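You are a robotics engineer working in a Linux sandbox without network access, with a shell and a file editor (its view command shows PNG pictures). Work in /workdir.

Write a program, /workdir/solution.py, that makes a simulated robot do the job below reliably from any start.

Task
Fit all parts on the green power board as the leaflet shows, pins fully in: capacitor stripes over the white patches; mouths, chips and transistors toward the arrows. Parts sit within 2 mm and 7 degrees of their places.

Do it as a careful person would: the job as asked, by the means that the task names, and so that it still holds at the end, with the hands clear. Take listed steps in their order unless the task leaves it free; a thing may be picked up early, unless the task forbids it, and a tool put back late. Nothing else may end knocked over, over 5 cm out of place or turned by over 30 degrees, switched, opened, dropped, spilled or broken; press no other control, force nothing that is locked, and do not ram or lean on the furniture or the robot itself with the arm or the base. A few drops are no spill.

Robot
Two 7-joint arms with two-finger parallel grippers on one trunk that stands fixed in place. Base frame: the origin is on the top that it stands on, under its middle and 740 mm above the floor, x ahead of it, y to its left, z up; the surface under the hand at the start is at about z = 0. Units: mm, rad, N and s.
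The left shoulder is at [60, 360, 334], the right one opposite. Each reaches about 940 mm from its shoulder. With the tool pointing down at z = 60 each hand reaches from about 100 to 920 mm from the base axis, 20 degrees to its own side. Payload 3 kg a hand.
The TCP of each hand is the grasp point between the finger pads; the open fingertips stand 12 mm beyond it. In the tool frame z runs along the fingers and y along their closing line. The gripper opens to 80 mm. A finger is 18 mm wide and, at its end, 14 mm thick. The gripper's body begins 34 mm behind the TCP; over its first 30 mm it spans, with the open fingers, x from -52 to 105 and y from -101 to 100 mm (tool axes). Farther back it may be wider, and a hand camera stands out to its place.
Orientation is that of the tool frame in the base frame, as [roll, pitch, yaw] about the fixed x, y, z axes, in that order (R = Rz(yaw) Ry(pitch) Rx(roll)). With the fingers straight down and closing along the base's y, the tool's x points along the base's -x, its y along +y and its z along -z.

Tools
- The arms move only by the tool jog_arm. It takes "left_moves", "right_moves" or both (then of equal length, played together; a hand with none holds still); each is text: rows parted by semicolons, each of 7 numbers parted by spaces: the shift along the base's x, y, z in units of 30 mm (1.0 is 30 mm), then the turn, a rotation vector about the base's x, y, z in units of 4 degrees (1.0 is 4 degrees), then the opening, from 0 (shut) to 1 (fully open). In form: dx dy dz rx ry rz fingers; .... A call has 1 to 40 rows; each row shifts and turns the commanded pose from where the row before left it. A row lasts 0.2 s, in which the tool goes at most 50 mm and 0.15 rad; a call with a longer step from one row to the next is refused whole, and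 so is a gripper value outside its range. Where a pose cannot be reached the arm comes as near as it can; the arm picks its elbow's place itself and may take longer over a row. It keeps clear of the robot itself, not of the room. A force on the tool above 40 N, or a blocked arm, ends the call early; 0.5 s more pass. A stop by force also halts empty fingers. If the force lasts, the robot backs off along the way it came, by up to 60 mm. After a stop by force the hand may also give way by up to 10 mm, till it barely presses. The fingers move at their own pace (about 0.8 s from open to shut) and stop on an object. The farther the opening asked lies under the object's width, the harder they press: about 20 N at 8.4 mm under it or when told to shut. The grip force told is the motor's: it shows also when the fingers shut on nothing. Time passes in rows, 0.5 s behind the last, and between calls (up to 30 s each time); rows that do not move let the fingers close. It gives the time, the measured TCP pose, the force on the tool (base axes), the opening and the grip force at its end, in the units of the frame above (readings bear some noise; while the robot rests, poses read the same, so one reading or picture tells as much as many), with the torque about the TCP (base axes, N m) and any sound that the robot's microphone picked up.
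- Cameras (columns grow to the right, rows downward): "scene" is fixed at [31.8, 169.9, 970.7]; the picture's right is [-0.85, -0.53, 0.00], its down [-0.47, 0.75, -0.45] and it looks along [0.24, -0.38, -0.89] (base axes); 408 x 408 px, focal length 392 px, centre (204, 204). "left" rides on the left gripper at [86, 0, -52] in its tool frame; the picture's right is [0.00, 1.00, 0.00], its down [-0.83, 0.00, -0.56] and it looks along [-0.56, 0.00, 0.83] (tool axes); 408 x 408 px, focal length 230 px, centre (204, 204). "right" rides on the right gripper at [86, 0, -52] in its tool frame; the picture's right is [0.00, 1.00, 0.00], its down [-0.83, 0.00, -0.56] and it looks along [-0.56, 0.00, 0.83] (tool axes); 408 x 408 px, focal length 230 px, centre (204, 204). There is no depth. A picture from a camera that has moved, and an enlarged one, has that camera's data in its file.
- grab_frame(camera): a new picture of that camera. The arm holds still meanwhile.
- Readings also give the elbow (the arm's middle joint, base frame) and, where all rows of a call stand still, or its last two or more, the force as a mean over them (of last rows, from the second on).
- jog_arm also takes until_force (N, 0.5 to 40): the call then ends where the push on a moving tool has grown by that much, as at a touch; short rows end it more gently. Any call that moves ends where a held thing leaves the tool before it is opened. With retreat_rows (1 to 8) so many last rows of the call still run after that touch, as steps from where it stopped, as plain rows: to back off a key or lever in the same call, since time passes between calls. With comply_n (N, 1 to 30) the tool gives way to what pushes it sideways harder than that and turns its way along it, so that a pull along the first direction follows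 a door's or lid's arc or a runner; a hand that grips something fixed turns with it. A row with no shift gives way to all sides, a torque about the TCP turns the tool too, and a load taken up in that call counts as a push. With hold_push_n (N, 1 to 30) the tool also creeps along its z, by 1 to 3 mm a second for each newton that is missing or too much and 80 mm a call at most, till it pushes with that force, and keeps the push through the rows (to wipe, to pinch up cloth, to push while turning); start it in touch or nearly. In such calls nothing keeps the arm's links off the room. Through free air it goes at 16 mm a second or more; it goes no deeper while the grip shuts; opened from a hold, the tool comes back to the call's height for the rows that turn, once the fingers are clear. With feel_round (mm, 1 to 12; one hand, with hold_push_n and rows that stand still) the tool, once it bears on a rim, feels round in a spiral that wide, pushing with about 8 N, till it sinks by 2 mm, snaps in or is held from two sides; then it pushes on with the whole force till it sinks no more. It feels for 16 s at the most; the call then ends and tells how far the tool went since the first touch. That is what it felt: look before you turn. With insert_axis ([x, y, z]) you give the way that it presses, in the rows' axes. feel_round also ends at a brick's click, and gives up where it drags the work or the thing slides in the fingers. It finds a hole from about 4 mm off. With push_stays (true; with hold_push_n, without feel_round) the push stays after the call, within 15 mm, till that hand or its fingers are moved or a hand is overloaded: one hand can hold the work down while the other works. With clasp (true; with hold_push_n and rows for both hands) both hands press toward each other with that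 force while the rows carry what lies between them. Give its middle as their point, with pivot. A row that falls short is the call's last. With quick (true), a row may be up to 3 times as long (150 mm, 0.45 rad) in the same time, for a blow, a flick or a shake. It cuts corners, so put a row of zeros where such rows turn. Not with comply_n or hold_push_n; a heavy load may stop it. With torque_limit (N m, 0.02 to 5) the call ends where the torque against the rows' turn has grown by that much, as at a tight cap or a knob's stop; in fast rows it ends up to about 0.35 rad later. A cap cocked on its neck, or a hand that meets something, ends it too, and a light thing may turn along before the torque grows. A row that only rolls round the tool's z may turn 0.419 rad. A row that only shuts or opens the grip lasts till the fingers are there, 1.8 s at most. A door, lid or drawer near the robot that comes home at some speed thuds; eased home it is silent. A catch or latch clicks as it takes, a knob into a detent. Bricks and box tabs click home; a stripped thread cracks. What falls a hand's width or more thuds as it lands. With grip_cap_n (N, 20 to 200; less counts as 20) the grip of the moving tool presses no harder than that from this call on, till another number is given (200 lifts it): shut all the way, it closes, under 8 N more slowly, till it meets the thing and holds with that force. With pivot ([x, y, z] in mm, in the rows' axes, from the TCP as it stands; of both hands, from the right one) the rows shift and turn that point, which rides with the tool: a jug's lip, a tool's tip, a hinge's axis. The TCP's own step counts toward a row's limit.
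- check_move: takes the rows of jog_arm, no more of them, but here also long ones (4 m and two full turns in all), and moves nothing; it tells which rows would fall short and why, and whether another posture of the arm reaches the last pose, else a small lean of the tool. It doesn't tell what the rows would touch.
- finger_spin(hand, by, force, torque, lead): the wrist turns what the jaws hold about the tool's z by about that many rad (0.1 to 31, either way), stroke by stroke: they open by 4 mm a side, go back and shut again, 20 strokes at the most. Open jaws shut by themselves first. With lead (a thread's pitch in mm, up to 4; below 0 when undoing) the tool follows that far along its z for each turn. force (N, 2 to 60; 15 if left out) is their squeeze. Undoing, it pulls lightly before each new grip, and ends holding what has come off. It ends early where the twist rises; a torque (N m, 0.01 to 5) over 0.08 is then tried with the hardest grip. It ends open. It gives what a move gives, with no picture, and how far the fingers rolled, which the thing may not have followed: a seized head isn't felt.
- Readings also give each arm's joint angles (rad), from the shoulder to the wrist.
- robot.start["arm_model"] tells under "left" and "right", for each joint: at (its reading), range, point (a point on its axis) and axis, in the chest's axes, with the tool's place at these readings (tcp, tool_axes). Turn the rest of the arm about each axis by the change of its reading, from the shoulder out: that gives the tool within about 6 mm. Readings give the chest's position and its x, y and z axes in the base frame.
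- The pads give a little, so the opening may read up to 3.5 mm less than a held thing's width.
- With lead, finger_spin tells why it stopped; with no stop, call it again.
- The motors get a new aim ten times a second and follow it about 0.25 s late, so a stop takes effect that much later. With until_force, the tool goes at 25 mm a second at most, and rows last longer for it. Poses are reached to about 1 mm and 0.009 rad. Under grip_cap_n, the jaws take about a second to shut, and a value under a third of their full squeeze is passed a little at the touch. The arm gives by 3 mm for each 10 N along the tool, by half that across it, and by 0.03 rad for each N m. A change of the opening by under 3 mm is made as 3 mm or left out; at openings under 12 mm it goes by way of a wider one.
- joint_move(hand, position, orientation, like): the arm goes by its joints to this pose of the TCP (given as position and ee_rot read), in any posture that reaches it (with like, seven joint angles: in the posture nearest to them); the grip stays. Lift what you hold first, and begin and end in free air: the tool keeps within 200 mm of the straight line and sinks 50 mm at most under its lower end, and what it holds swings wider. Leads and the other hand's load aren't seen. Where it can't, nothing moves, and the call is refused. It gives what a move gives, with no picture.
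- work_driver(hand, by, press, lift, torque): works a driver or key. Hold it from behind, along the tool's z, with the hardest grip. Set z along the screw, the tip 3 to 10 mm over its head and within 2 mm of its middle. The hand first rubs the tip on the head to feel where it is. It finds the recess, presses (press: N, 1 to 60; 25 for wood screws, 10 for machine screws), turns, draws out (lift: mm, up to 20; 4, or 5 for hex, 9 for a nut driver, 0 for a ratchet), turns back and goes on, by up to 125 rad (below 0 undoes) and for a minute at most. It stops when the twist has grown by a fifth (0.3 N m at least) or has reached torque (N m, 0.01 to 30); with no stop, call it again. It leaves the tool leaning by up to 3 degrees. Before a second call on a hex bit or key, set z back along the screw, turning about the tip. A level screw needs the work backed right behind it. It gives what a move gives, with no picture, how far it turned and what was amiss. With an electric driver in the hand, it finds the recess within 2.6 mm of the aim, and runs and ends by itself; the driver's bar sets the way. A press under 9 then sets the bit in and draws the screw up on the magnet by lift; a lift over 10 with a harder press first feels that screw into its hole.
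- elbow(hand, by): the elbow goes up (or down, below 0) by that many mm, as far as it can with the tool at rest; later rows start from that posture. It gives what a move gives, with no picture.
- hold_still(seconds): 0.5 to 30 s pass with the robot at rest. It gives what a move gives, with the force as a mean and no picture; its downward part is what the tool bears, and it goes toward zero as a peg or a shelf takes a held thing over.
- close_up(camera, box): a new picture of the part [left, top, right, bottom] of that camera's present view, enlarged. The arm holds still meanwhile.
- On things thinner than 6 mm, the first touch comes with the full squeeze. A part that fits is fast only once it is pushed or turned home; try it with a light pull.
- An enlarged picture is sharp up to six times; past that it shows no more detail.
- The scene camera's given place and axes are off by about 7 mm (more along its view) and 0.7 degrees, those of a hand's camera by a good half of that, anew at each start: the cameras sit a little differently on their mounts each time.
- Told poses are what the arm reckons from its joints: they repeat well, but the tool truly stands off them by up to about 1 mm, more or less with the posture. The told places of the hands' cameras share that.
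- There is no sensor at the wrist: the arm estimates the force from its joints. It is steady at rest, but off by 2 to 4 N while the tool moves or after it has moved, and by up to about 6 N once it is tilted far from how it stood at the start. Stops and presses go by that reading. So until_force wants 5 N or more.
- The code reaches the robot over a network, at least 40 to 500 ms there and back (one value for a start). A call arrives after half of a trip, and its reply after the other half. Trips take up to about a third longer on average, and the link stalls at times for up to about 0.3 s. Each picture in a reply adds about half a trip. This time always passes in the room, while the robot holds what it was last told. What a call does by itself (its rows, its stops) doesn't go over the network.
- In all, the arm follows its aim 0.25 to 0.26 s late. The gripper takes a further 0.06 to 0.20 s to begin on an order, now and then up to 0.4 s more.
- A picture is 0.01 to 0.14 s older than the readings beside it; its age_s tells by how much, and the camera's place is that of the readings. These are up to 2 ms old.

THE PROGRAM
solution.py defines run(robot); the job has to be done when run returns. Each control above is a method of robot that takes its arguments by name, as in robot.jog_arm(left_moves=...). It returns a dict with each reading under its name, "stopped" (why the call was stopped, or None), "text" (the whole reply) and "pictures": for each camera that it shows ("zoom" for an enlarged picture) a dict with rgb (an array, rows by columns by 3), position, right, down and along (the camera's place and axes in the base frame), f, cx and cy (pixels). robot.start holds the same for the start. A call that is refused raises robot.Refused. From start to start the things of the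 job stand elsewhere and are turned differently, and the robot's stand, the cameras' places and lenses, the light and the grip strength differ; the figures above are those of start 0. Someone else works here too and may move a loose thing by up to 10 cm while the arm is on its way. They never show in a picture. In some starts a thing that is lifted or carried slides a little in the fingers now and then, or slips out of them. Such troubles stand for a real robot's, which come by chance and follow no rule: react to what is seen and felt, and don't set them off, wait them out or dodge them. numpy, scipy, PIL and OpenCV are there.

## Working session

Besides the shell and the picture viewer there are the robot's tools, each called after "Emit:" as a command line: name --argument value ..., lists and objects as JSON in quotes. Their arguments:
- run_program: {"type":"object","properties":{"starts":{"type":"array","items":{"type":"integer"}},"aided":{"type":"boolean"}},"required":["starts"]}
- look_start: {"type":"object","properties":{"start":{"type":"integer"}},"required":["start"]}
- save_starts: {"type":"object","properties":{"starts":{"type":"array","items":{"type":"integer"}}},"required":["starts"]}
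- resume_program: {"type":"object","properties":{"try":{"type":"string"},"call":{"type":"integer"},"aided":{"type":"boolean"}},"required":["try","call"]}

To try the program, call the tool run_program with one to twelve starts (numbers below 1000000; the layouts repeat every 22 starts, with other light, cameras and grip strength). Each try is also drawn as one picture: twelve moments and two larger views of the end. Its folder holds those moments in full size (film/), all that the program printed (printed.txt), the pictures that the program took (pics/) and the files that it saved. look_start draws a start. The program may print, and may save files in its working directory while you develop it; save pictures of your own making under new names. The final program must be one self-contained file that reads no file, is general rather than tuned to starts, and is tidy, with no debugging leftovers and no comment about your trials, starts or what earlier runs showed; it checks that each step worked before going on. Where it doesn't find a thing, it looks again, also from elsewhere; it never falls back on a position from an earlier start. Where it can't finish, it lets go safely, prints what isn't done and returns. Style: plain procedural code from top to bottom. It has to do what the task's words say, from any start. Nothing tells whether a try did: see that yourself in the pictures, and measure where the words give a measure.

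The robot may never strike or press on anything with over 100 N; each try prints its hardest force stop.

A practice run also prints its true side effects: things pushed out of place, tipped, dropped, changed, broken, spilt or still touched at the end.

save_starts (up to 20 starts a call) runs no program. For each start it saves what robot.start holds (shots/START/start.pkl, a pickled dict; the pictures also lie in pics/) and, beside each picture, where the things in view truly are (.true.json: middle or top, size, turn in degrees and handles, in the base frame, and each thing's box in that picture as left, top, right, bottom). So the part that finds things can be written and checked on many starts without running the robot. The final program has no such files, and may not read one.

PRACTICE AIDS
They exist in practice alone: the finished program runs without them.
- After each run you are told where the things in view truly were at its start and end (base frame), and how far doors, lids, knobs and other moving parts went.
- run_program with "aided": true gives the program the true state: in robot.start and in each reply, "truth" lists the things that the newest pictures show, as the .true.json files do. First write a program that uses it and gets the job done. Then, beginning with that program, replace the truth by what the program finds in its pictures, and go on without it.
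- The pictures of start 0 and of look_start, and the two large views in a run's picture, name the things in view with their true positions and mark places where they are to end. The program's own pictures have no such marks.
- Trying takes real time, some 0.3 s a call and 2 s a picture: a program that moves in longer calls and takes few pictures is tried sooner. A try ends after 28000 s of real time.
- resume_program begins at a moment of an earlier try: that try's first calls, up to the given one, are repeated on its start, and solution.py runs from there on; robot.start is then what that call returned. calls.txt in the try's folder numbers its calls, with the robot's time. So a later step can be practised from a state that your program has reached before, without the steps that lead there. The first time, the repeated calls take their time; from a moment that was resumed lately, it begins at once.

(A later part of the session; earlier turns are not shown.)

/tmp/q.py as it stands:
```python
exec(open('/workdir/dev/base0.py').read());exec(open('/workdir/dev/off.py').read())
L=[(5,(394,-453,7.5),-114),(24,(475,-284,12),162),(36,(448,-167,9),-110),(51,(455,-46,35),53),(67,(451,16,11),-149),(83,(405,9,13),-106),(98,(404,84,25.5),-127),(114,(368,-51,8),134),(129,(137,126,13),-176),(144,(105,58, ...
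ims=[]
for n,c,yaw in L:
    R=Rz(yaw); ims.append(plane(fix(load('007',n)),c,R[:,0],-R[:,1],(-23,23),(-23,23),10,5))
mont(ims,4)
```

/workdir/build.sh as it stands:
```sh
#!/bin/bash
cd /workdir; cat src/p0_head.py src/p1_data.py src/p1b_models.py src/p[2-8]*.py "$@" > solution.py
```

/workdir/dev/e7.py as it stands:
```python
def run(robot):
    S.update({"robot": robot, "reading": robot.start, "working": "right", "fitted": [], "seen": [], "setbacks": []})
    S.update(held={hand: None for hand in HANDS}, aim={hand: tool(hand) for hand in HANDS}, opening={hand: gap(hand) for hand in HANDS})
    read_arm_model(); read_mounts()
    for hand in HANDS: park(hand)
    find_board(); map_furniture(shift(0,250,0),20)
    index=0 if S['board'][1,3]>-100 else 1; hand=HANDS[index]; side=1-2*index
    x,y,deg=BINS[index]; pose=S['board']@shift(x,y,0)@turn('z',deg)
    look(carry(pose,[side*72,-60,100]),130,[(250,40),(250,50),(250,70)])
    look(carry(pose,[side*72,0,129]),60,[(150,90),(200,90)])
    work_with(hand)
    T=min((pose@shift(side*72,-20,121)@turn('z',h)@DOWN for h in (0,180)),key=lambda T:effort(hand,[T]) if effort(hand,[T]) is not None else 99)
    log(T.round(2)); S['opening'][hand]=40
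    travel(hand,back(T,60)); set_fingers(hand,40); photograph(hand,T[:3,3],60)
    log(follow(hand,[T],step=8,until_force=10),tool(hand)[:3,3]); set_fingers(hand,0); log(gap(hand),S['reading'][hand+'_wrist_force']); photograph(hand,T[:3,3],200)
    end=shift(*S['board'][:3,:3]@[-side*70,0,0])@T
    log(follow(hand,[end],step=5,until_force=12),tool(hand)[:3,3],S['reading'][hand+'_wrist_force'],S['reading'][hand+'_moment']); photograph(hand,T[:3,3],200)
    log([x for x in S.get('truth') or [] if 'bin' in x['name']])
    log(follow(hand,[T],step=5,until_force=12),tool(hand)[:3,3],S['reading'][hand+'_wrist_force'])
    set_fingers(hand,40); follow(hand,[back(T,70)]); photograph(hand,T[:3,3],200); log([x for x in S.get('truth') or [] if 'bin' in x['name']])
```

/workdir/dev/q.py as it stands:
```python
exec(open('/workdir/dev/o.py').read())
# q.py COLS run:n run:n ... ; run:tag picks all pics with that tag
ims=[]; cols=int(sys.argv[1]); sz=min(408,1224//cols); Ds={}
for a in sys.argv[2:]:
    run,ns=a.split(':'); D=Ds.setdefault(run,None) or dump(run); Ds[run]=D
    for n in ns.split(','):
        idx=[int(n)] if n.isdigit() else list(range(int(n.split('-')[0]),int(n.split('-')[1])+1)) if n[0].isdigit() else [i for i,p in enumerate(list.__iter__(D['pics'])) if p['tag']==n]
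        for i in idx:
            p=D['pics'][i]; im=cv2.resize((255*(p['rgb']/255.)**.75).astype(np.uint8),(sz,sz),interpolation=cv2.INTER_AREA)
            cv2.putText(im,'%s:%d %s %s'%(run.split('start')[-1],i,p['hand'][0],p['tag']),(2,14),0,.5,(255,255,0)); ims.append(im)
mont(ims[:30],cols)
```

Emit:
run_program --starts '[1,4]' --aided true

```text
start 1: the program ran to its end; ended at 40 s after 23 calls; force stops 0; side effects: none; picture: runs/028_start1/film.png
truly, at the start (base frame, mm): fuse holder middle [462.0, -142.0, 6.0], turned -82.0 degrees; yellow film capacitor middle [176.0, -71.0, 6.0], turned 144.0 degrees; yellow film capacitor middle [149.0, 61.0, 6.0], turned 151.0 degrees; blue relay middle [158.0, 225.0, 13.0], turned -58.0 degrees; green terminal middle [392.0, 117.0, 7.0], turned -167.0 degrees; orange terminal middle [435.0, -67.0, 7.0], turned 48.0 degrees; drum inductor middle [382.0, -443.0, 9.0], turned 110.0 degrees; small capacitor middle [532.0, -347.0, 8.0], turned 125.0 degrees; small capacitor middle [561.0, 256.0, 8.0], turned 87.0 degrees; small capacitor middle [492.0, 80.0, 8.0], turned 5.0 degrees; small capacitor middle [640.0, 230.0, 8.0], turned 134.0 degrees; ring choke middle [546.0, 203.0, 17.0], turned 143.0 degrees; red control card middle [474.0, -5.0, 4.0], turned 137.0 degrees; large capacitor middle [187.0, 154.0, 12.0], turned 88.0 degrees; large capacitor middle [511.0, -143.0, 13.0], turned -31.0 degrees; heat sink middle [341.0, 370.0, 7.0], turned 163.0 degrees
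truly, at the end (base frame, mm): fuse holder middle [462.0, -142.0, 6.0], turned -82.0 degrees; yellow film capacitor middle [176.0, -71.0, 6.0], turned 144.0 degrees; yellow film capacitor middle [149.0, 61.0, 6.0], turned 151.0 degrees; blue relay middle [158.0, 225.0, 13.0], turned -58.0 degrees; green terminal middle [392.0, 117.0, 7.0], turned -167.0 degrees; orange terminal middle [435.0, -67.0, 7.0], turned 48.0 degrees; drum inductor middle [307.0, -516.0, 9.0], turned -115.0 degrees; drum inductor middle [382.0, -443.0, 9.0], turned 110.0 degrees; small capacitor middle [532.0, -347.0, 8.0], turned 125.0 degrees; small capacitor middle [561.0, 256.0, 8.0], turned 87.0 degrees; small capacitor middle [492.0, 80.0, 8.0], turned 5.0 degrees; small capacitor middle [640.0, 230.0, 8.0], turned 134.0 degrees; ring choke middle [546.0, 203.0, 17.0], turned 143.0 degrees; large transformer middle [268.0, -442.0, 19.0], turned -134.0 degrees; red control card middle [474.0, -5.0, 4.0], turned 137.0 degrees; large capacitor middle [187.0, 154.0, 12.0], turned 88.0 degrees

start 4: the program ran to its end; ended at 39 s after 21 calls; force stops 0; side effects: none; picture: runs/028_start4/film.png
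truly, at the start (base frame, mm): fuse holder middle [265.0, -494.0, 15.0], turned 112.0 degrees; yellow film capacitor middle [168.0, -129.0, 6.0], turned -38.0 degrees; yellow film capacitor middle [496.0, 246.0, 6.0], turned 34.0 degrees; blue relay middle [446.0, 174.0, 17.0], turned -113.0 degrees; green terminal middle [330.0, 271.0, 7.0], turned -14.0 degrees; orange terminal middle [312.0, -306.0, 7.0], turned 179.0 degrees; drum inductor middle [445.0, -184.0, 9.0], turned -166.0 degrees; drum inductor middle [605.0, -396.0, 9.0], turned -1.0 degrees; small capacitor middle [480.0, -559.0, 8.0], turned 14.0 degrees; small capacitor middle [136.0, 227.0, 8.0], turned -82.0 degrees; small capacitor middle [145.0, 82.0, 8.0], turned 7.0 degrees; ring choke middle [139.0, 149.0, 17.0], turned 88.0 degrees; large transformer middle [489.0, -283.0, 18.0], turned 152.0 degrees; red control card middle [320.0, -531.0, 10.0], turned -76.0 degrees; large capacitor middle [267.0, 11.0, 20.0], turned 73.0 degrees; large capacitor middle [503.0, -220.0, 13.0], turned -77.0 degrees
truly, at the end (base frame, mm): fuse holder middle [265.0, -494.0, 15.0], turned 112.0 degrees; yellow film capacitor middle [168.0, -129.0, 6.0], turned -38.0 degrees; yellow film capacitor middle [496.0, 246.0, 6.0], turned 34.0 degrees; blue relay middle [446.0, 174.0, 17.0], turned -113.0 degrees; green terminal middle [330.0, 271.0, 7.0], turned -14.0 degrees; orange terminal middle [312.0, -306.0, 7.0], turned 179.0 degrees; drum inductor middle [445.0, -184.0, 9.0], turned -166.0 degrees; drum inductor middle [605.0, -396.0, 9.0], turned -1.0 degrees; small capacitor middle [480.0, -559.0, 8.0], turned 14.0 degrees; small capacitor middle [136.0, 227.0, 8.0], turned -82.0 degrees; small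 capacitor middle [145.0, 82.0, 8.0], turned 7.0 degrees; ring choke middle [139.0, 149.0, 17.0], turned 88.0 degrees; large transformer middle [489.0, -283.0, 18.0], turned 152.0 degrees; red control card middle [320.0, -531.0, 10.0], turned -76.0 degrees; large capacitor middle [267.0, 11.0, 20.0], turned 73.0 degrees; large capacitor middle [503.0, -220.0, 13.0], turned -77.0 degrees
```

```bash
cd /workdir && cat runs/028_*/log.txt | cut -c1-250; python3 dev/q.py 4 028_start1:2,3,4,5,6 028_start4:2,3,6
```

```text
  11   23  [[ -0.03   1.     0.   636.07]
 [  1.     0.03  -0.   294.98]
 [ -0.     0.    -1.   121.  ]
 [  0.     0.     0.     1.  ]]
  15   32  follow l False M0.07 10 off [ 0.8 -0.3 16.5] F [0.9, -0.2, 2.7] 
  15   32  False [636.9 294.7 137.5]
  16   33  0.0 [0.7, -0.7, 2.0]
  18   35  follow l False M0.05 12 off [  0.2 -58.4  14.4] F [-0.1, 0.8, 2.1] 
  18   35  False [636.4 306.6 135.4] [-0.1, 0.8, 2.1] [-0.03, 0.01, 0.04]
  19   35  []
  20   37  True [635.9 294.  120.8] [1.6, 2.6, 2.7]
  23   40  []
   9   16  [[   0.03    1.     -0.    627.71]
 [   1.     -0.03   -0.   -490.23]
 [  -0.      0.     -1.    121.  ]
 [   0.      0.      0.      1.  ]]
  13   24  follow r False M0.38 10 off [ 0.3 -0.1 15.9] F [1.4, -1.6, 3.3] 
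  13   24  False [ 628.  -490.3  136.9]
  14   26  0.0 [2.0, -1.6, 2.1]
  16   30  True [ 628.3 -560.4  120.6] [0.9, -1.7, 2.4] [0.14, 0.22, 0.05]
  17   30  []
  18   35  True [ 628.1 -491.1  120.3] [1.0, -4.4, 2.0]
  21   38  []
```

View /workdir/v/a.png

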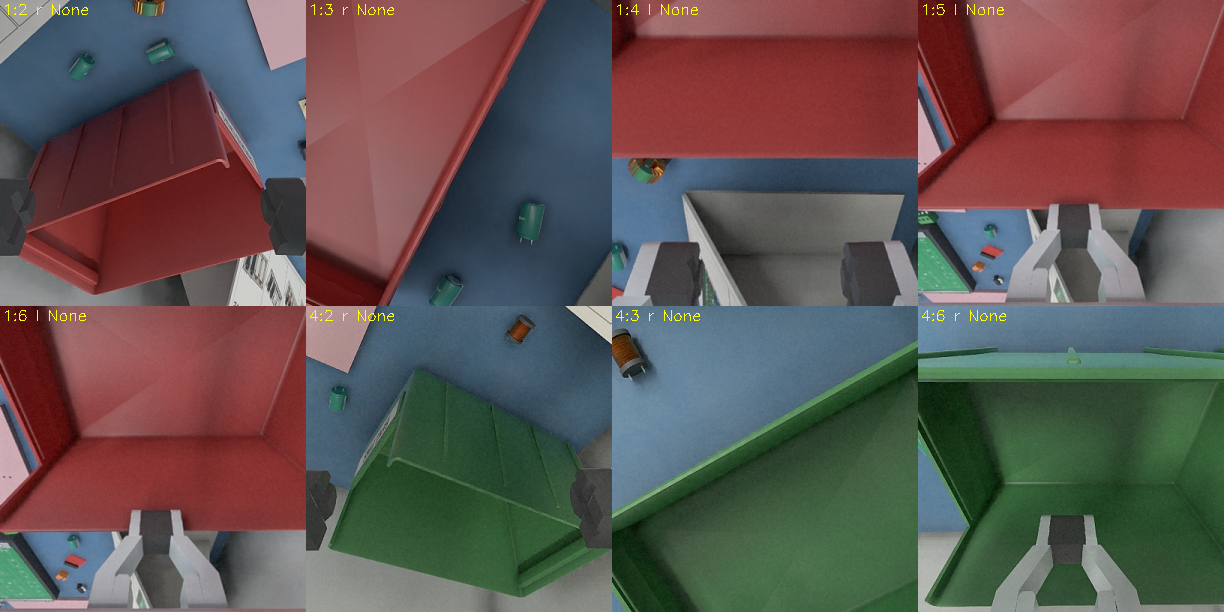

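```bash
cd /workdir && sed -i 's/for h in (0,180))/for h in (90,270))/; s/side\*72,-20,121/side*72,-20,117/' dev/e7.py && ./build.sh dev/dbg.py dev/e7.py
```

```text
(no output)
```

Emit:
run_program --starts '[1]' --aided true

```text
start 1: the program ran to its end; ended at 45 s after 24 calls; force stops 0; side effects: none; picture: runs/029_start1/film.png
truly, at the start (base frame, mm): fuse holder middle [462.0, -142.0, 6.0], turned -82.0 degrees; yellow film capacitor middle [176.0, -71.0, 6.0], turned 144.0 degrees; yellow film capacitor middle [149.0, 61.0, 6.0], turned 151.0 degrees; blue relay middle [158.0, 225.0, 13.0], turned -58.0 degrees; green terminal middle [392.0, 117.0, 7.0], turned -167.0 degrees; orange terminal middle [435.0, -67.0, 7.0], turned 48.0 degrees; drum inductor middle [382.0, -443.0, 9.0], turned 110.0 degrees; small capacitor middle [532.0, -347.0, 8.0], turned 125.0 degrees; small capacitor middle [561.0, 256.0, 8.0], turned 87.0 degrees; small capacitor middle [492.0, 80.0, 8.0], turned 5.0 degrees; small capacitor middle [640.0, 230.0, 8.0], turned 134.0 degrees; ring choke middle [546.0, 203.0, 17.0], turned 143.0 degrees; red control card middle [474.0, -5.0, 4.0], turned 137.0 degrees; large capacitor middle [187.0, 154.0, 12.0], turned 88.0 degrees; large capacitor middle [511.0, -143.0, 13.0], turned -31.0 degrees; heat sink middle [341.0, 370.0, 7.0], turned 163.0 degrees
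truly, at the end (base frame, mm): fuse holder middle [462.0, -142.0, 6.0], turned -82.0 degrees; yellow film capacitor middle [176.0, -71.0, 6.0], turned 144.0 degrees; yellow film capacitor middle [149.0, 61.0, 6.0], turned 151.0 degrees; blue relay middle [158.0, 225.0, 13.0], turned -58.0 degrees; green terminal middle [392.0, 117.0, 7.0], turned -167.0 degrees; orange terminal middle [435.0, -67.0, 7.0], turned 48.0 degrees; drum inductor middle [307.0, -516.0, 9.0], turned -115.0 degrees; drum inductor middle [382.0, -443.0, 9.0], turned 110.0 degrees; small capacitor middle [532.0, -347.0, 8.0], turned 125.0 degrees; small capacitor middle [561.0, 256.0, 8.0], turned 87.0 degrees; small capacitor middle [492.0, 80.0, 8.0], turned 5.0 degrees; small capacitor middle [640.0, 230.0, 8.0], turned 134.0 degrees; ring choke middle [546.0, 203.0, 17.0], turned 143.0 degrees; large transformer middle [268.0, -442.0, 19.0], turned -134.0 degrees; red control card middle [474.0, -5.0, 4.0], turned 137.0 degrees; large capacitor middle [187.0, 154.0, 12.0], turned 88.0 degrees
```

```bash
cd /workdir && cat runs/029_*/log.txt | cut -c1-250; python3 dev/q.py 4 029_start1:4,5,6,7
```

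```text
  11   23  [[ -1.    -0.03   0.   635.79]
 [ -0.03   1.     0.   293.75]
 [ -0.     0.    -1.   117.  ]
 [  0.     0.     0.     1.  ]]
  16   33  True [635.8 294.  117.2]
  17   34  3.0 [0.7, 1.1, 2.5]
  19   38  True [636.1 362.1 118.7] [2.0, -6.4, 6.2] [0.59, 0.35, 0.06]
  20   38  []
  21   42  True [635.4 293.8 117. ] [1.4, 3.2, 2.1]
  24   45  []
```

View /workdir/v/a.png

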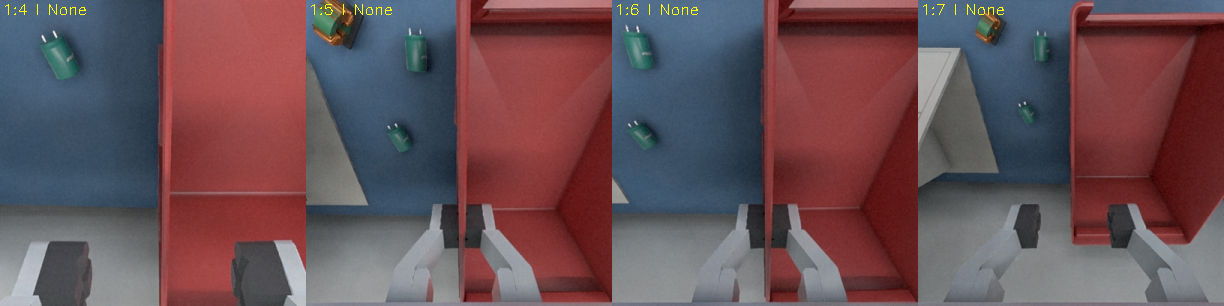

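```bash
cd /workdir; wc src/*.py dev/dbg.py; cat build.sh; cat src/p0_head.py src/p7_plan.py
```

```text
    82    351   2357 src/p0_head.py
    62    565   3231 src/p1_data.py
   164   1171   8793 src/p1b_models.py
   114    594   4542 src/p2_arm.py
   291   1894  14034 src/p3_world.py
   223   1535  12205 src/p4_cam.py
   267   2093  15223 src/p5_fit.py
   202   1189   9594 src/p6_survey.py
   306   2496  17534 src/p7_plan.py
   509   2786  22494 src/p8_act.py
    95    509   7357 dev/dbg.py
  2315  15183 117364 total
#!/bin/bash
cd /workdir; cat src/p0_head.py src/p1_data.py src/p1b_models.py src/p[2-8]*.py "$@" > solution.py
"""Fits the 19 parts of the power board, in the order of the leaflet.

Each part is found by fitting its 3-D model to pictures of the hand cameras. A part that lies on its
side is taken by its foot and handed to the other hand, which holds it from the top. The held part
is measured with both cameras, set into its holes by touch, and looked at again.

Units are mm and degrees; poses are 4 x 4 matrices. A part's frame has its origin in the middle of
its underside, z up, and its front (stripe, mouths, chips, transistor) toward -y. The board's frame
has x along the rows of holes and y toward the leaflet.
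"""
import itertools

import cv2
import numpy as np
from scipy import ndimage
from scipy.optimize import least_squares
from scipy.spatial import ConvexHull
from scipy.spatial.transform import Rotation

HANDS = ("left", "right")
OTHER = {"left": "right", "right": "left"}
S = {}  # the state of this run: the robot, its last reading, and all that has been seen so far


# ---------------------------------------------------------------- poses

def shift(x, y, z):
    T = np.eye(4)
    T[:3, 3] = x, y, z
    return T


def twist(vector, offset=(0, 0, 0)):
    """The pose with this rotation vector (rad) and this offset."""
    T = shift(*offset)
    T[:3, :3] = cv2.Rodrigues(np.asarray(vector, float))[0]
    return T


def turn(axis, degrees):
    return twist(np.eye(3)["xyz".index(axis)] * np.radians(degrees))


def inverse(T):
    out = np.eye(4)
    out[:3, :3] = T[:3, :3].T
    out[:3, 3] = -T[:3, :3].T @ T[:3, 3]
    return out


def carry(T, points):
    return np.asarray(points, float) @ T[:3, :3].T + T[:3, 3]


def placed(T, point):
    """The pose with the orientation of T and its origin at the point."""
    out = T.copy()
    out[:3, 3] = point
    return out


def unit(v):
    return v / np.maximum(np.linalg.norm(v, axis=-1, keepdims=True), 1e-9)


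def difference(A, B):
    """Shift and rotation vector (rad), in base axes, that lead from pose A to pose B."""
    return np.r_[B[:3, 3] - A[:3, 3], Rotation.from_matrix(B[:3, :3] @ A[:3, :3].T).as_rotvec()]


def apart(A, B):
    """Distance and angle between two poses."""
    d = difference(A, B)
    return np.linalg.norm(d[:3]), np.degrees(np.linalg.norm(d[3:]))


def angle(a, b):
    return np.degrees(np.arccos(np.clip(np.dot(a, b), -1, 1)))


DOWN = turn("y", 180)


# ---------------------------------------------------------------- choosing grips
# A grip is a dict: the tool's pose in the part's frame, the part's width there, and a cost.

STANDOFF = 45  # from here the hand looks at a part before it closes in
APPROACH = 110  # from here it comes straight at the other hand
HOVER = 44  # a part's height over its place, clear of all that is fitted
SPARE = 9  # how much wider than a part the fingers are while it changes hands
RELEASE = 5  # how much they open over the board


def pad_contact(kind, pose):
    """The grip with this tool pose, centred on the part, or None if the pads would not hold there."""
    skin = MODELS[kind]["skin"]
    x, y, z = carry(inverse(pose), skin[:, :3]).T
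    passed = (np.abs(x) < 9.8) & (z < 12.5)
    if passed.sum() < 20:
        return None
    low, high = y[passed].min(), y[passed].max()
    facing, pad = skin[:, 3:6] @ pose[:3, 1], (np.abs(x) < 9) & (z < 12) & (z > -8)
    flat = np.c_[skin[:, :3] @ np.cross(pose[:3, 1], [0, 0, 1]), skin[:, 2]]
    patches = [flat[pad & (y > high - 1.4) & (facing > 0.9)], flat[pad & (y < low + 1.4) & (facing < -0.9)]]
    if min(map(len, patches)) < 8:
        return None
    first, last = np.maximum(*(p.min(0) for p in patches)) - 0.5, np.minimum(*(p.max(0) for p in patches)) + 0.5
    across, upward = last - first
    if across < 4 or upward < 5 or kind in ROUND and min(-first[0], last[0]) < 3:
        return None
    cost = max(7 - across, 0) / 4 + max(16 - across, 0) / 40 + max(13 - upward, 0) / 10
    return dict(pose=pose @ shift(0, (low + high) / 2, 0), width=high - low, cost=cost)


def grip_poses(kind, slants, levels):
    """Tool poses that come at the part's axis at these slants from its top, and at these levels."""
    for closing, slant, level in itertools.product(range(0, 360, 15 if kind in ROUND else 90), slants, levels):
        yield turn("z", closing) @ shift(0, 0, level) @ turn("y", slant) @ DOWN @ shift(0, 0, -6), slant


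def seat_effort(hand, number, grip):
    """What it costs to set a part into its place with this grip, or None if that can't be done."""
    seat = S["board"] @ place_pose(number) @ grip["pose"]
    if seat[2, 2] > -0.8 or hand_room(seat, grip["width"] + RELEASE, 1) < 1.2:
        return None
    work = effort(hand, [seat, shift(0, 0, HOVER) @ seat])
    return None if work is None else work + 0.5 * (hand_room(seat, grip["width"] + RELEASE, 3) < 1.2)


def seating_grips(number):
    """The grips from the top with which either hand can set a part into its place, the best first."""
    kind, found = PLACES[number][0], []
    for pose, slant in grip_poses(kind, (0, -12, 12, -24, 24), np.arange(9, 2 * MODELS[kind]["middle"][2], 2.5)):
        grip = pad_contact(kind, pose)
        for hand in HANDS if grip else ():
            work = seat_effort(hand, number, grip)
            if work is not None:
                found.append(dict(grip, hand=hand, use="seat", cost=grip["cost"] + work + abs(slant) / 25))
    return sorted(found, key=lambda grip: grip["cost"])


def lifted(T):
    """Where a part is taken from this pose: mostly up, and somewhat back along the fingers."""
    return shift(0, 0, 25) @ back(T, 25)


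def pick_cost(hand, pose, grip):
    """The grip with its opening and its cost for taking up a part that lies at this pose, or None."""
    T = pose @ grip["pose"]
    lean = angle(T[:3, 2], [0, 0, -1])
    for spare, margin, extra in ((10, 3, 0), (7, 3, 0.2), (6, 1, 0.6), (4, 1, 1.2)) if lean < 52 else ():
        if all(hand_room(back(T, d), grip["width"] + spare, margin) > 0.9 for d in (0, 12, 25, STANDOFF)):
            work = effort(hand, [T, back(T, STANDOFF), lifted(T)])
            if work is None:
                return None
            return dict(grip, hand=hand, opening=grip["width"] + spare, cost=grip["cost"] + work + extra + (lean / 35) ** 2)
    return None


def picking_grips(kind, pose):
    """All grips with which either hand can take up a part as it lies, the best first."""
    height, found = 2 * MODELS[kind]["middle"][2], []
    slants = [sign * slant for slant in (15, 30, 45, 60, 75, 90, 100, 110, 120, 135, 160) for sign in (1, -1)] + [0, 180]
    for grip_pose, slant in grip_poses(kind, slants, (-2.5, 0, height / 2, height - 8, height)):
        T = pose @ grip_pose
        if T[2, 2] > -0.62:
            continue
        width = (pad_contact(kind, grip_pose) or {"width": None})["width"]
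        for margin in (3, 1) if width else ():
            short = 1.2 - min(headroom(carry(T, finger_skin(width + spare)), margin) for spare in (0, 5, 10 if margin == 3 else 6))
            grip = short < 9 and pad_contact(kind, back(grip_pose, max(short, 0) / -T[2, 2]))
            options = [pick_cost(hand, pose, grip) for hand in HANDS] if grip else []
            if any(options):
                found += filter(None, options)
                break
    return sorted(found, key=lambda grip: grip["cost"])


def rough_grips(kind, pose):
    """Grips from any side, which hold a part just well enough to move it out of a tight spot."""
    model, found = MODELS[kind], []
    points = carry(pose, np.vstack([model["skin"][:, :3], model["pins"], model["tips"]]))
    middle = carry(pose, model["middle"])
    for heading, lean, aside in itertools.product(range(0, 360, 10), (0, -15, -25, 15, 30, 42), (0, -7, 7)):
        T = placed(turn("z", heading) @ turn("y", lean) @ DOWN, middle) @ shift(aside, 0, -7)
        along = np.abs(T[:3, 1] @ pose[:3, :3])
        askew = np.degrees(np.arccos(min(1, max(along[2], np.hypot(*along[:2]) if kind in ROUND else along[:2].max()))))
        x, y, z = carry(inverse(T), points).T
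        passed = (np.abs(x) < 10) & (z < 13)
        if passed.sum() < 20:
            continue
        low, high = y[passed].min(), y[passed].max()
        T = T @ shift(0, (low + high) / 2, 0)
        short = max(0, 1.2 - min(headroom(carry(T, finger_skin(high - low + spare)), 1) for spare in (0, 6))) / -T[2, 2]
        pad = (np.abs(x) < 9) & (z + short < 10.5)
        if short < 9 and (pad & (y < low + 1.5)).any() and (pad & (y > high - 1.5)).any():
            cost = 2 + (askew / 22) ** 2 + short / 4 + abs(aside) / 10 + 1.5 * (along[2] > 0.7)
            grip = dict(pose=inverse(pose) @ back(T, short), width=high - low, cost=cost, rough=True)
            found += filter(None, [pick_cost(hand, pose, grip) for hand in HANDS])
    return sorted(found, key=lambda grip: grip["cost"])


def sticks_in_foam(kind, pose):
    tips = carry(pose, MODELS[kind]["tips"])
    low = tips[tips[:, 2] < FOAM_TOP + 1.5]
    return pose[2, 2] > 0.6 and S["foam"][map_cells(low[:, None] + 3 * BALL)].any()


def tilted(T, fulcrum, degrees):
    """The tool's pose tilted sideways over a spot under one of its fingers."""
    side = unit((fulcrum - T[:3, 3]) @ T[:3, 1] * T[:3, 1])
    return twist(np.cross([0, 0, 1], side) * np.radians(degrees), fulcrum) @ shift(*-fulcrum) @ T


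def prying_grips(kind, pose):
    """Grips with one fingertip on the foam, over which the hand can tilt and so draw the pins out."""
    points, found = carry(pose, MODELS[kind]["skin"][:, :3]), []
    ahead = np.degrees(np.arctan2(pose[1, 0], pose[0, 0]))
    for heading, slant, side in itertools.product(range(0, 360, 15 if kind in ROUND else 90), (0, -15, 15, 28), (1, -1)):
        T = placed(turn("z", ahead + heading) @ turn("y", slant) @ DOWN, carry(pose, [0, 0, 10])) @ shift(0, 0, 2)
        T = back(T, (FOAM_TOP + 1.5 - carry(T, finger_skin(0))[:, 2].min()) / -T[2, 2])
        across = carry(inverse(T), points)[:, 1]
        T, width = T @ shift(0, (across.min() + across.max()) / 2, 0), np.ptp(across)
        fulcrum = carry(T, [-9 * np.sign(round(T[2, 0], 1)), side * (width / 2 + 11), 12])
        if not S["foam"][map_cells(fulcrum + 3 * BALL)].all():
            continue
        for hand in HANDS:
            grip = pick_cost(hand, pose, dict(pose=inverse(pose) @ T, width=width, cost=width / 20))
            for degrees in range(30, 14, -3) if grip else ():
                end = tilted(T, fulcrum, degrees)
                if headroom(carry(end, PALM_SKIN), 3) > 5 and effort(hand, [T, end]) is not None:
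                    found.append(dict(grip, use="pry", rough=True, fulcrum=fulcrum, degrees=degrees, cost=grip["cost"] - degrees / 8))
                    break
    return found


def box_distance(points, boxes):
    return np.maximum(boxes[:, 0::2] - points[:, None], points[:, None] - boxes[:, 1::2]).max(2).min()


def hands_fit(giving, taking):
    """Whether two hands can hold one part with these grips, and come and go without touching."""
    for palms in (False, True):
        for still, moving in ((giving, taking), (taking, giving)):
            points = np.vstack([finger_skin(still["width"])] + [PALM_SKIN] * palms)
            boxes = np.vstack([finger_boxes(moving["width"], moving["width"] + SPARE)] + [PALM] * palms) - [0, 0, 0, 0, 40, 0]
            if box_distance(carry(inverse(moving["pose"]) @ still["pose"], points), boxes) < 2:
                return False
    return True


def finger_clash(giving, taking):
    """A quick test that sorts out most pairs of grips: whether the fingertips are in each other's way."""
    tips = [(x, y * (giving["width"] / 2 + 7), z) for x in (-9, 9) for y in (-1, 1) for z in (0, 6, 12)]
    boxes = finger_boxes(taking["width"], taking["width"] + SPARE)
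    return box_distance(carry(inverse(taking["pose"]) @ giving["pose"], tips), boxes) < 2


def best_taking(giving, seating, near=None):
    """The best of the seating grips with which the other hand can take a part over, if possible near a given one."""
    for taking in seating if near is None else sorted(seating, key=lambda grip: grip["cost"] + apart(grip["pose"], near)[1] / 40):
        if taking["hand"] != giving["hand"] and not finger_clash(giving, taking) and hands_fit(giving, taking):
            return taking
    return None


def has_failed(hand, T, failed):
    return any(hand == other and apart(T, at)[0] < 25 and apart(T, at)[1] < 20 for other, at in failed)


def untried(grips, pose, failed, ready):
    """The grips unlike those that have failed, the best first; those that a ready hand has little way to cost less."""
    found = []
    for grip in filter(None, grips):
        T = pose @ grip["pose"]
        if not has_failed(grip["hand"], T, failed):
            detour = 0 if ready is None else min(apart(T, tool(ready))[1] / 50, 0.8) if grip["hand"] == ready else 1
            found.append(dict(grip, cost=grip["cost"] + detour))
    return sorted(found, key=lambda grip: grip["cost"])


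def choose_grip(kind, pose, seating, failed, ready=None):
    """The best grip for a loose part. Its "use" is "seat", "hand over", "move", "pry" or "slide"."""
    options = untried(prying_grips(kind, pose), pose, failed, ready) if sticks_in_foam(kind, pose) else []
    if options:
        return options[0]
    options = untried([pick_cost(grip["hand"], pose, grip) for grip in seating], pose, failed, ready)
    picking = untried(picking_grips(kind, pose), pose, failed, ready)
    options += [dict(grip, use="move", cost=grip["cost"] + 4) for grip in picking[:1]]
    for grip in [grip for grip in picking if grip["pose"][2, 2] > -0.3 and grip["pose"][2, 0] < 0][:40]:
        if not seating or grip["cost"] + 0.5 + seating[0]["cost"] > min(option["cost"] for option in options):
            break
        taking = best_taking(grip, seating)
        if taking:
            options.append(dict(grip, use="hand over", cost=grip["cost"] + taking["cost"] + 0.5))
    options = options or [dict(grip, use="move") for grip in untried(rough_grips(kind, pose), pose, failed, ready)]
    return min(options, key=lambda grip: grip["cost"]) if options else choose_slide(kind, pose, failed)


def choose_slide(kind, pose, failed):
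    """For a part that no grip gets at: where shut fingers can press on it, and the way on which they draw it out."""
    H, points = S["heights"][0], carry(pose, MODELS[kind]["skin"][::3, :3])
    middle, ground = carry(pose, MODELS[kind]["middle"]), max(points[:, 2].min(), 0) + 3
    tall, low = (cv2.distanceTransform((H < z).astype(np.uint8), cv2.DIST_L2, 5) for z in (60, ground))
    ways = []
    for heading, length in itertools.product(range(0, 360, 15), (20, 35, 50, 70)):
        way = carry(turn("z", heading), [length, 0, 0])
        if all(H[map_cells(points + way * k)].max() < ground for k in np.linspace(12 / length, 1, 6)):
            cell = map_cells(middle + way)
            ways.append((length / 400 - min(tall[cell] / 110, 1) - min(low[cell] / 45, 1), way))
    tops = points[points[:, 2] > points[:, 2].max() - 2.5]
    tops = [tops[np.argmin(np.linalg.norm(tops - middle - carry(turn("z", h), [r, 0, 0]), axis=1))]
            for r, h in [(0, 0)] + [(r, h) for r in (7, 12) for h in range(0, 360, 60)]]
    tries = sum(np.linalg.norm(at[:3, 3] - middle) < 35 for _, at in failed)
    for _, way in sorted(ways, key=lambda item: item[0])[tries:][:12]:
        for top, lean, heading in itertools.product(tops, (0, -15, -25, 20, 40), range(0, 360, 15)):
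            T = placed(turn("z", heading) @ turn("y", lean) @ DOWN, top) @ shift(-9 * np.sign(lean), 0, -12)
            poses = [back(T, STANDOFF), T, shift(*way / 2) @ T, shift(*way) @ T, lifted(shift(*way) @ T)]
            if all(hand_room(P, 0, 3) > 3.5 for P in poses):
                works = {hand: effort(hand, poses) for hand in HANDS if not has_failed(hand, T, failed)}
                hands = sorted((hand for hand in works if works[hand] is not None), key=works.get)
                if hands:
                    return dict(pose=inverse(pose) @ T, hand=hands[0], use="slide", way=way, width=0, opening=0, cost=9)
    return None


def free_spots():
    """Spots of the bare mat with room round them, those within easy reach of both arms first."""
    spots = np.array([(x, y, 0.0) for x in range(180, 600, 20) for y in range(-420, 421, 20)])
    spots = spots[S["heights"][20][map_cells(spots[:, None] + np.array([(x, y, 0) for x, y in arc(14, step=45)]))].max(1) < 1]
    tall = cv2.distanceTransform((S["heights"][0] < 60).astype(np.uint8), cv2.DIST_L2, 5)[map_cells(spots)]
    costs, chosen = np.hypot(spots[:, 0] - 400, spots[:, 1]) + 4 * np.maximum(130 - tall, 0), []
    for spot in spots[np.argsort(costs)]:
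        if all(np.linalg.norm(spot - other) > 50 for other in chosen):
            chosen.append(spot)
    return chosen[:10]


def rest_spot(hand, kind, grip, seating):
    """A pose of the tool at which it can leave the held part on free ground, to be taken up better from there."""
    model, pose = MODELS[kind], tool(hand) @ inverse(grip["pose"])
    up, options = -grip["pose"][:3, 2], []
    sides = [unit(up * [1, 1, 0])] if kind in ROUND else [sign * axis for axis in np.eye(3)[:2] for sign in (1, -1)]
    sides = [side for side in (np.eye(3)[2], -np.eye(3)[2], *sides) if side @ up > 0.7] or [up]
    rests_at = [twist(unit(np.cross(pose[:3, :3] @ side, [0, 0, 1])) * np.radians(angle(pose[2, :3], side))) @ pose for side in sides]
    for spot in free_spots():
        for rest, heading in itertools.product(rests_at, range(0, 360, 45)):
            there = placed(turn("z", heading) @ rest, spot) @ shift(*-model["middle"])
            there = shift(0, 0, -carry(there, model["corners"])[:, 2].min()) @ there
            T = there @ grip["pose"]
            short = max(0, 1.5 - hand_room(T, grip["width"] + SPARE, 3))
            T = shift(0, 0, short) @ T
            work = effort(hand, [T, back(T, STANDOFF), shift(0, 0, STANDOFF) @ T]) if short < 10 else None
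            if work is not None:
                options.append((work + short / 3 + len(options) / 16, T, there))
        if len(options) > 16:
            break
    options.sort(key=lambda option: option[0])
    for _, T, there in options[:10] if seating else ():
        if (choose_grip(kind, there, seating, []) or {}).get("use") in ("seat", "hand over"):
            return T, there
    return options[0][1:] if options else None


def meeting(poses):
    """A pose of a part at which each hand can take its pose relative to it (given by hand), or None."""
    a, b = poses["left"][:3, 2], poses["right"][:3, 2]
    across = unit(b - a)
    up = unit(np.cross(np.cross(across, -a - b + 0.01 * poses["left"][:3, 0]), across))
    level = np.eye(4)
    level[:3, :3] = np.cross(across, up), across, up
    spots = carry(S["board"], [(x, y, 150) for x in (-280, -230, -330, -400, 280, 230, 330) for y in (35, 90)])
    best = (np.inf, None)
    for spot in sorted(spots, key=lambda p: np.hypot(p[0] - 400, p[1])):
        for heading, pitch, roll in itertools.product((0, -25, 25), (0, -25), (0, -20, 20)):
            part = placed(turn("z", heading) @ turn("y", pitch) @ turn("x", roll) @ level, spot)
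            ways = {hand: [part @ poses[hand], back(part @ poses[hand], APPROACH)] for hand in HANDS}
            cost = (abs(heading) + abs(pitch) + abs(roll)) / 150
            if cost > best[0] or not all(hand_is_clear(hand, T, 20) for hand in HANDS for T in ways[hand]):
                continue
            works = [effort(hand, ways[hand]) for hand in HANDS]
            if None not in works and cost + max(works) < best[0]:
                left, right = (posture(hand, ways[hand][0]) for hand in HANDS)
                if arm_room("left", posture("left", ways["left"][1], left), right) > 25:
                    best = (cost + max(works), part)
        if best[0] < 0.5:
            break
    return best[1]
```

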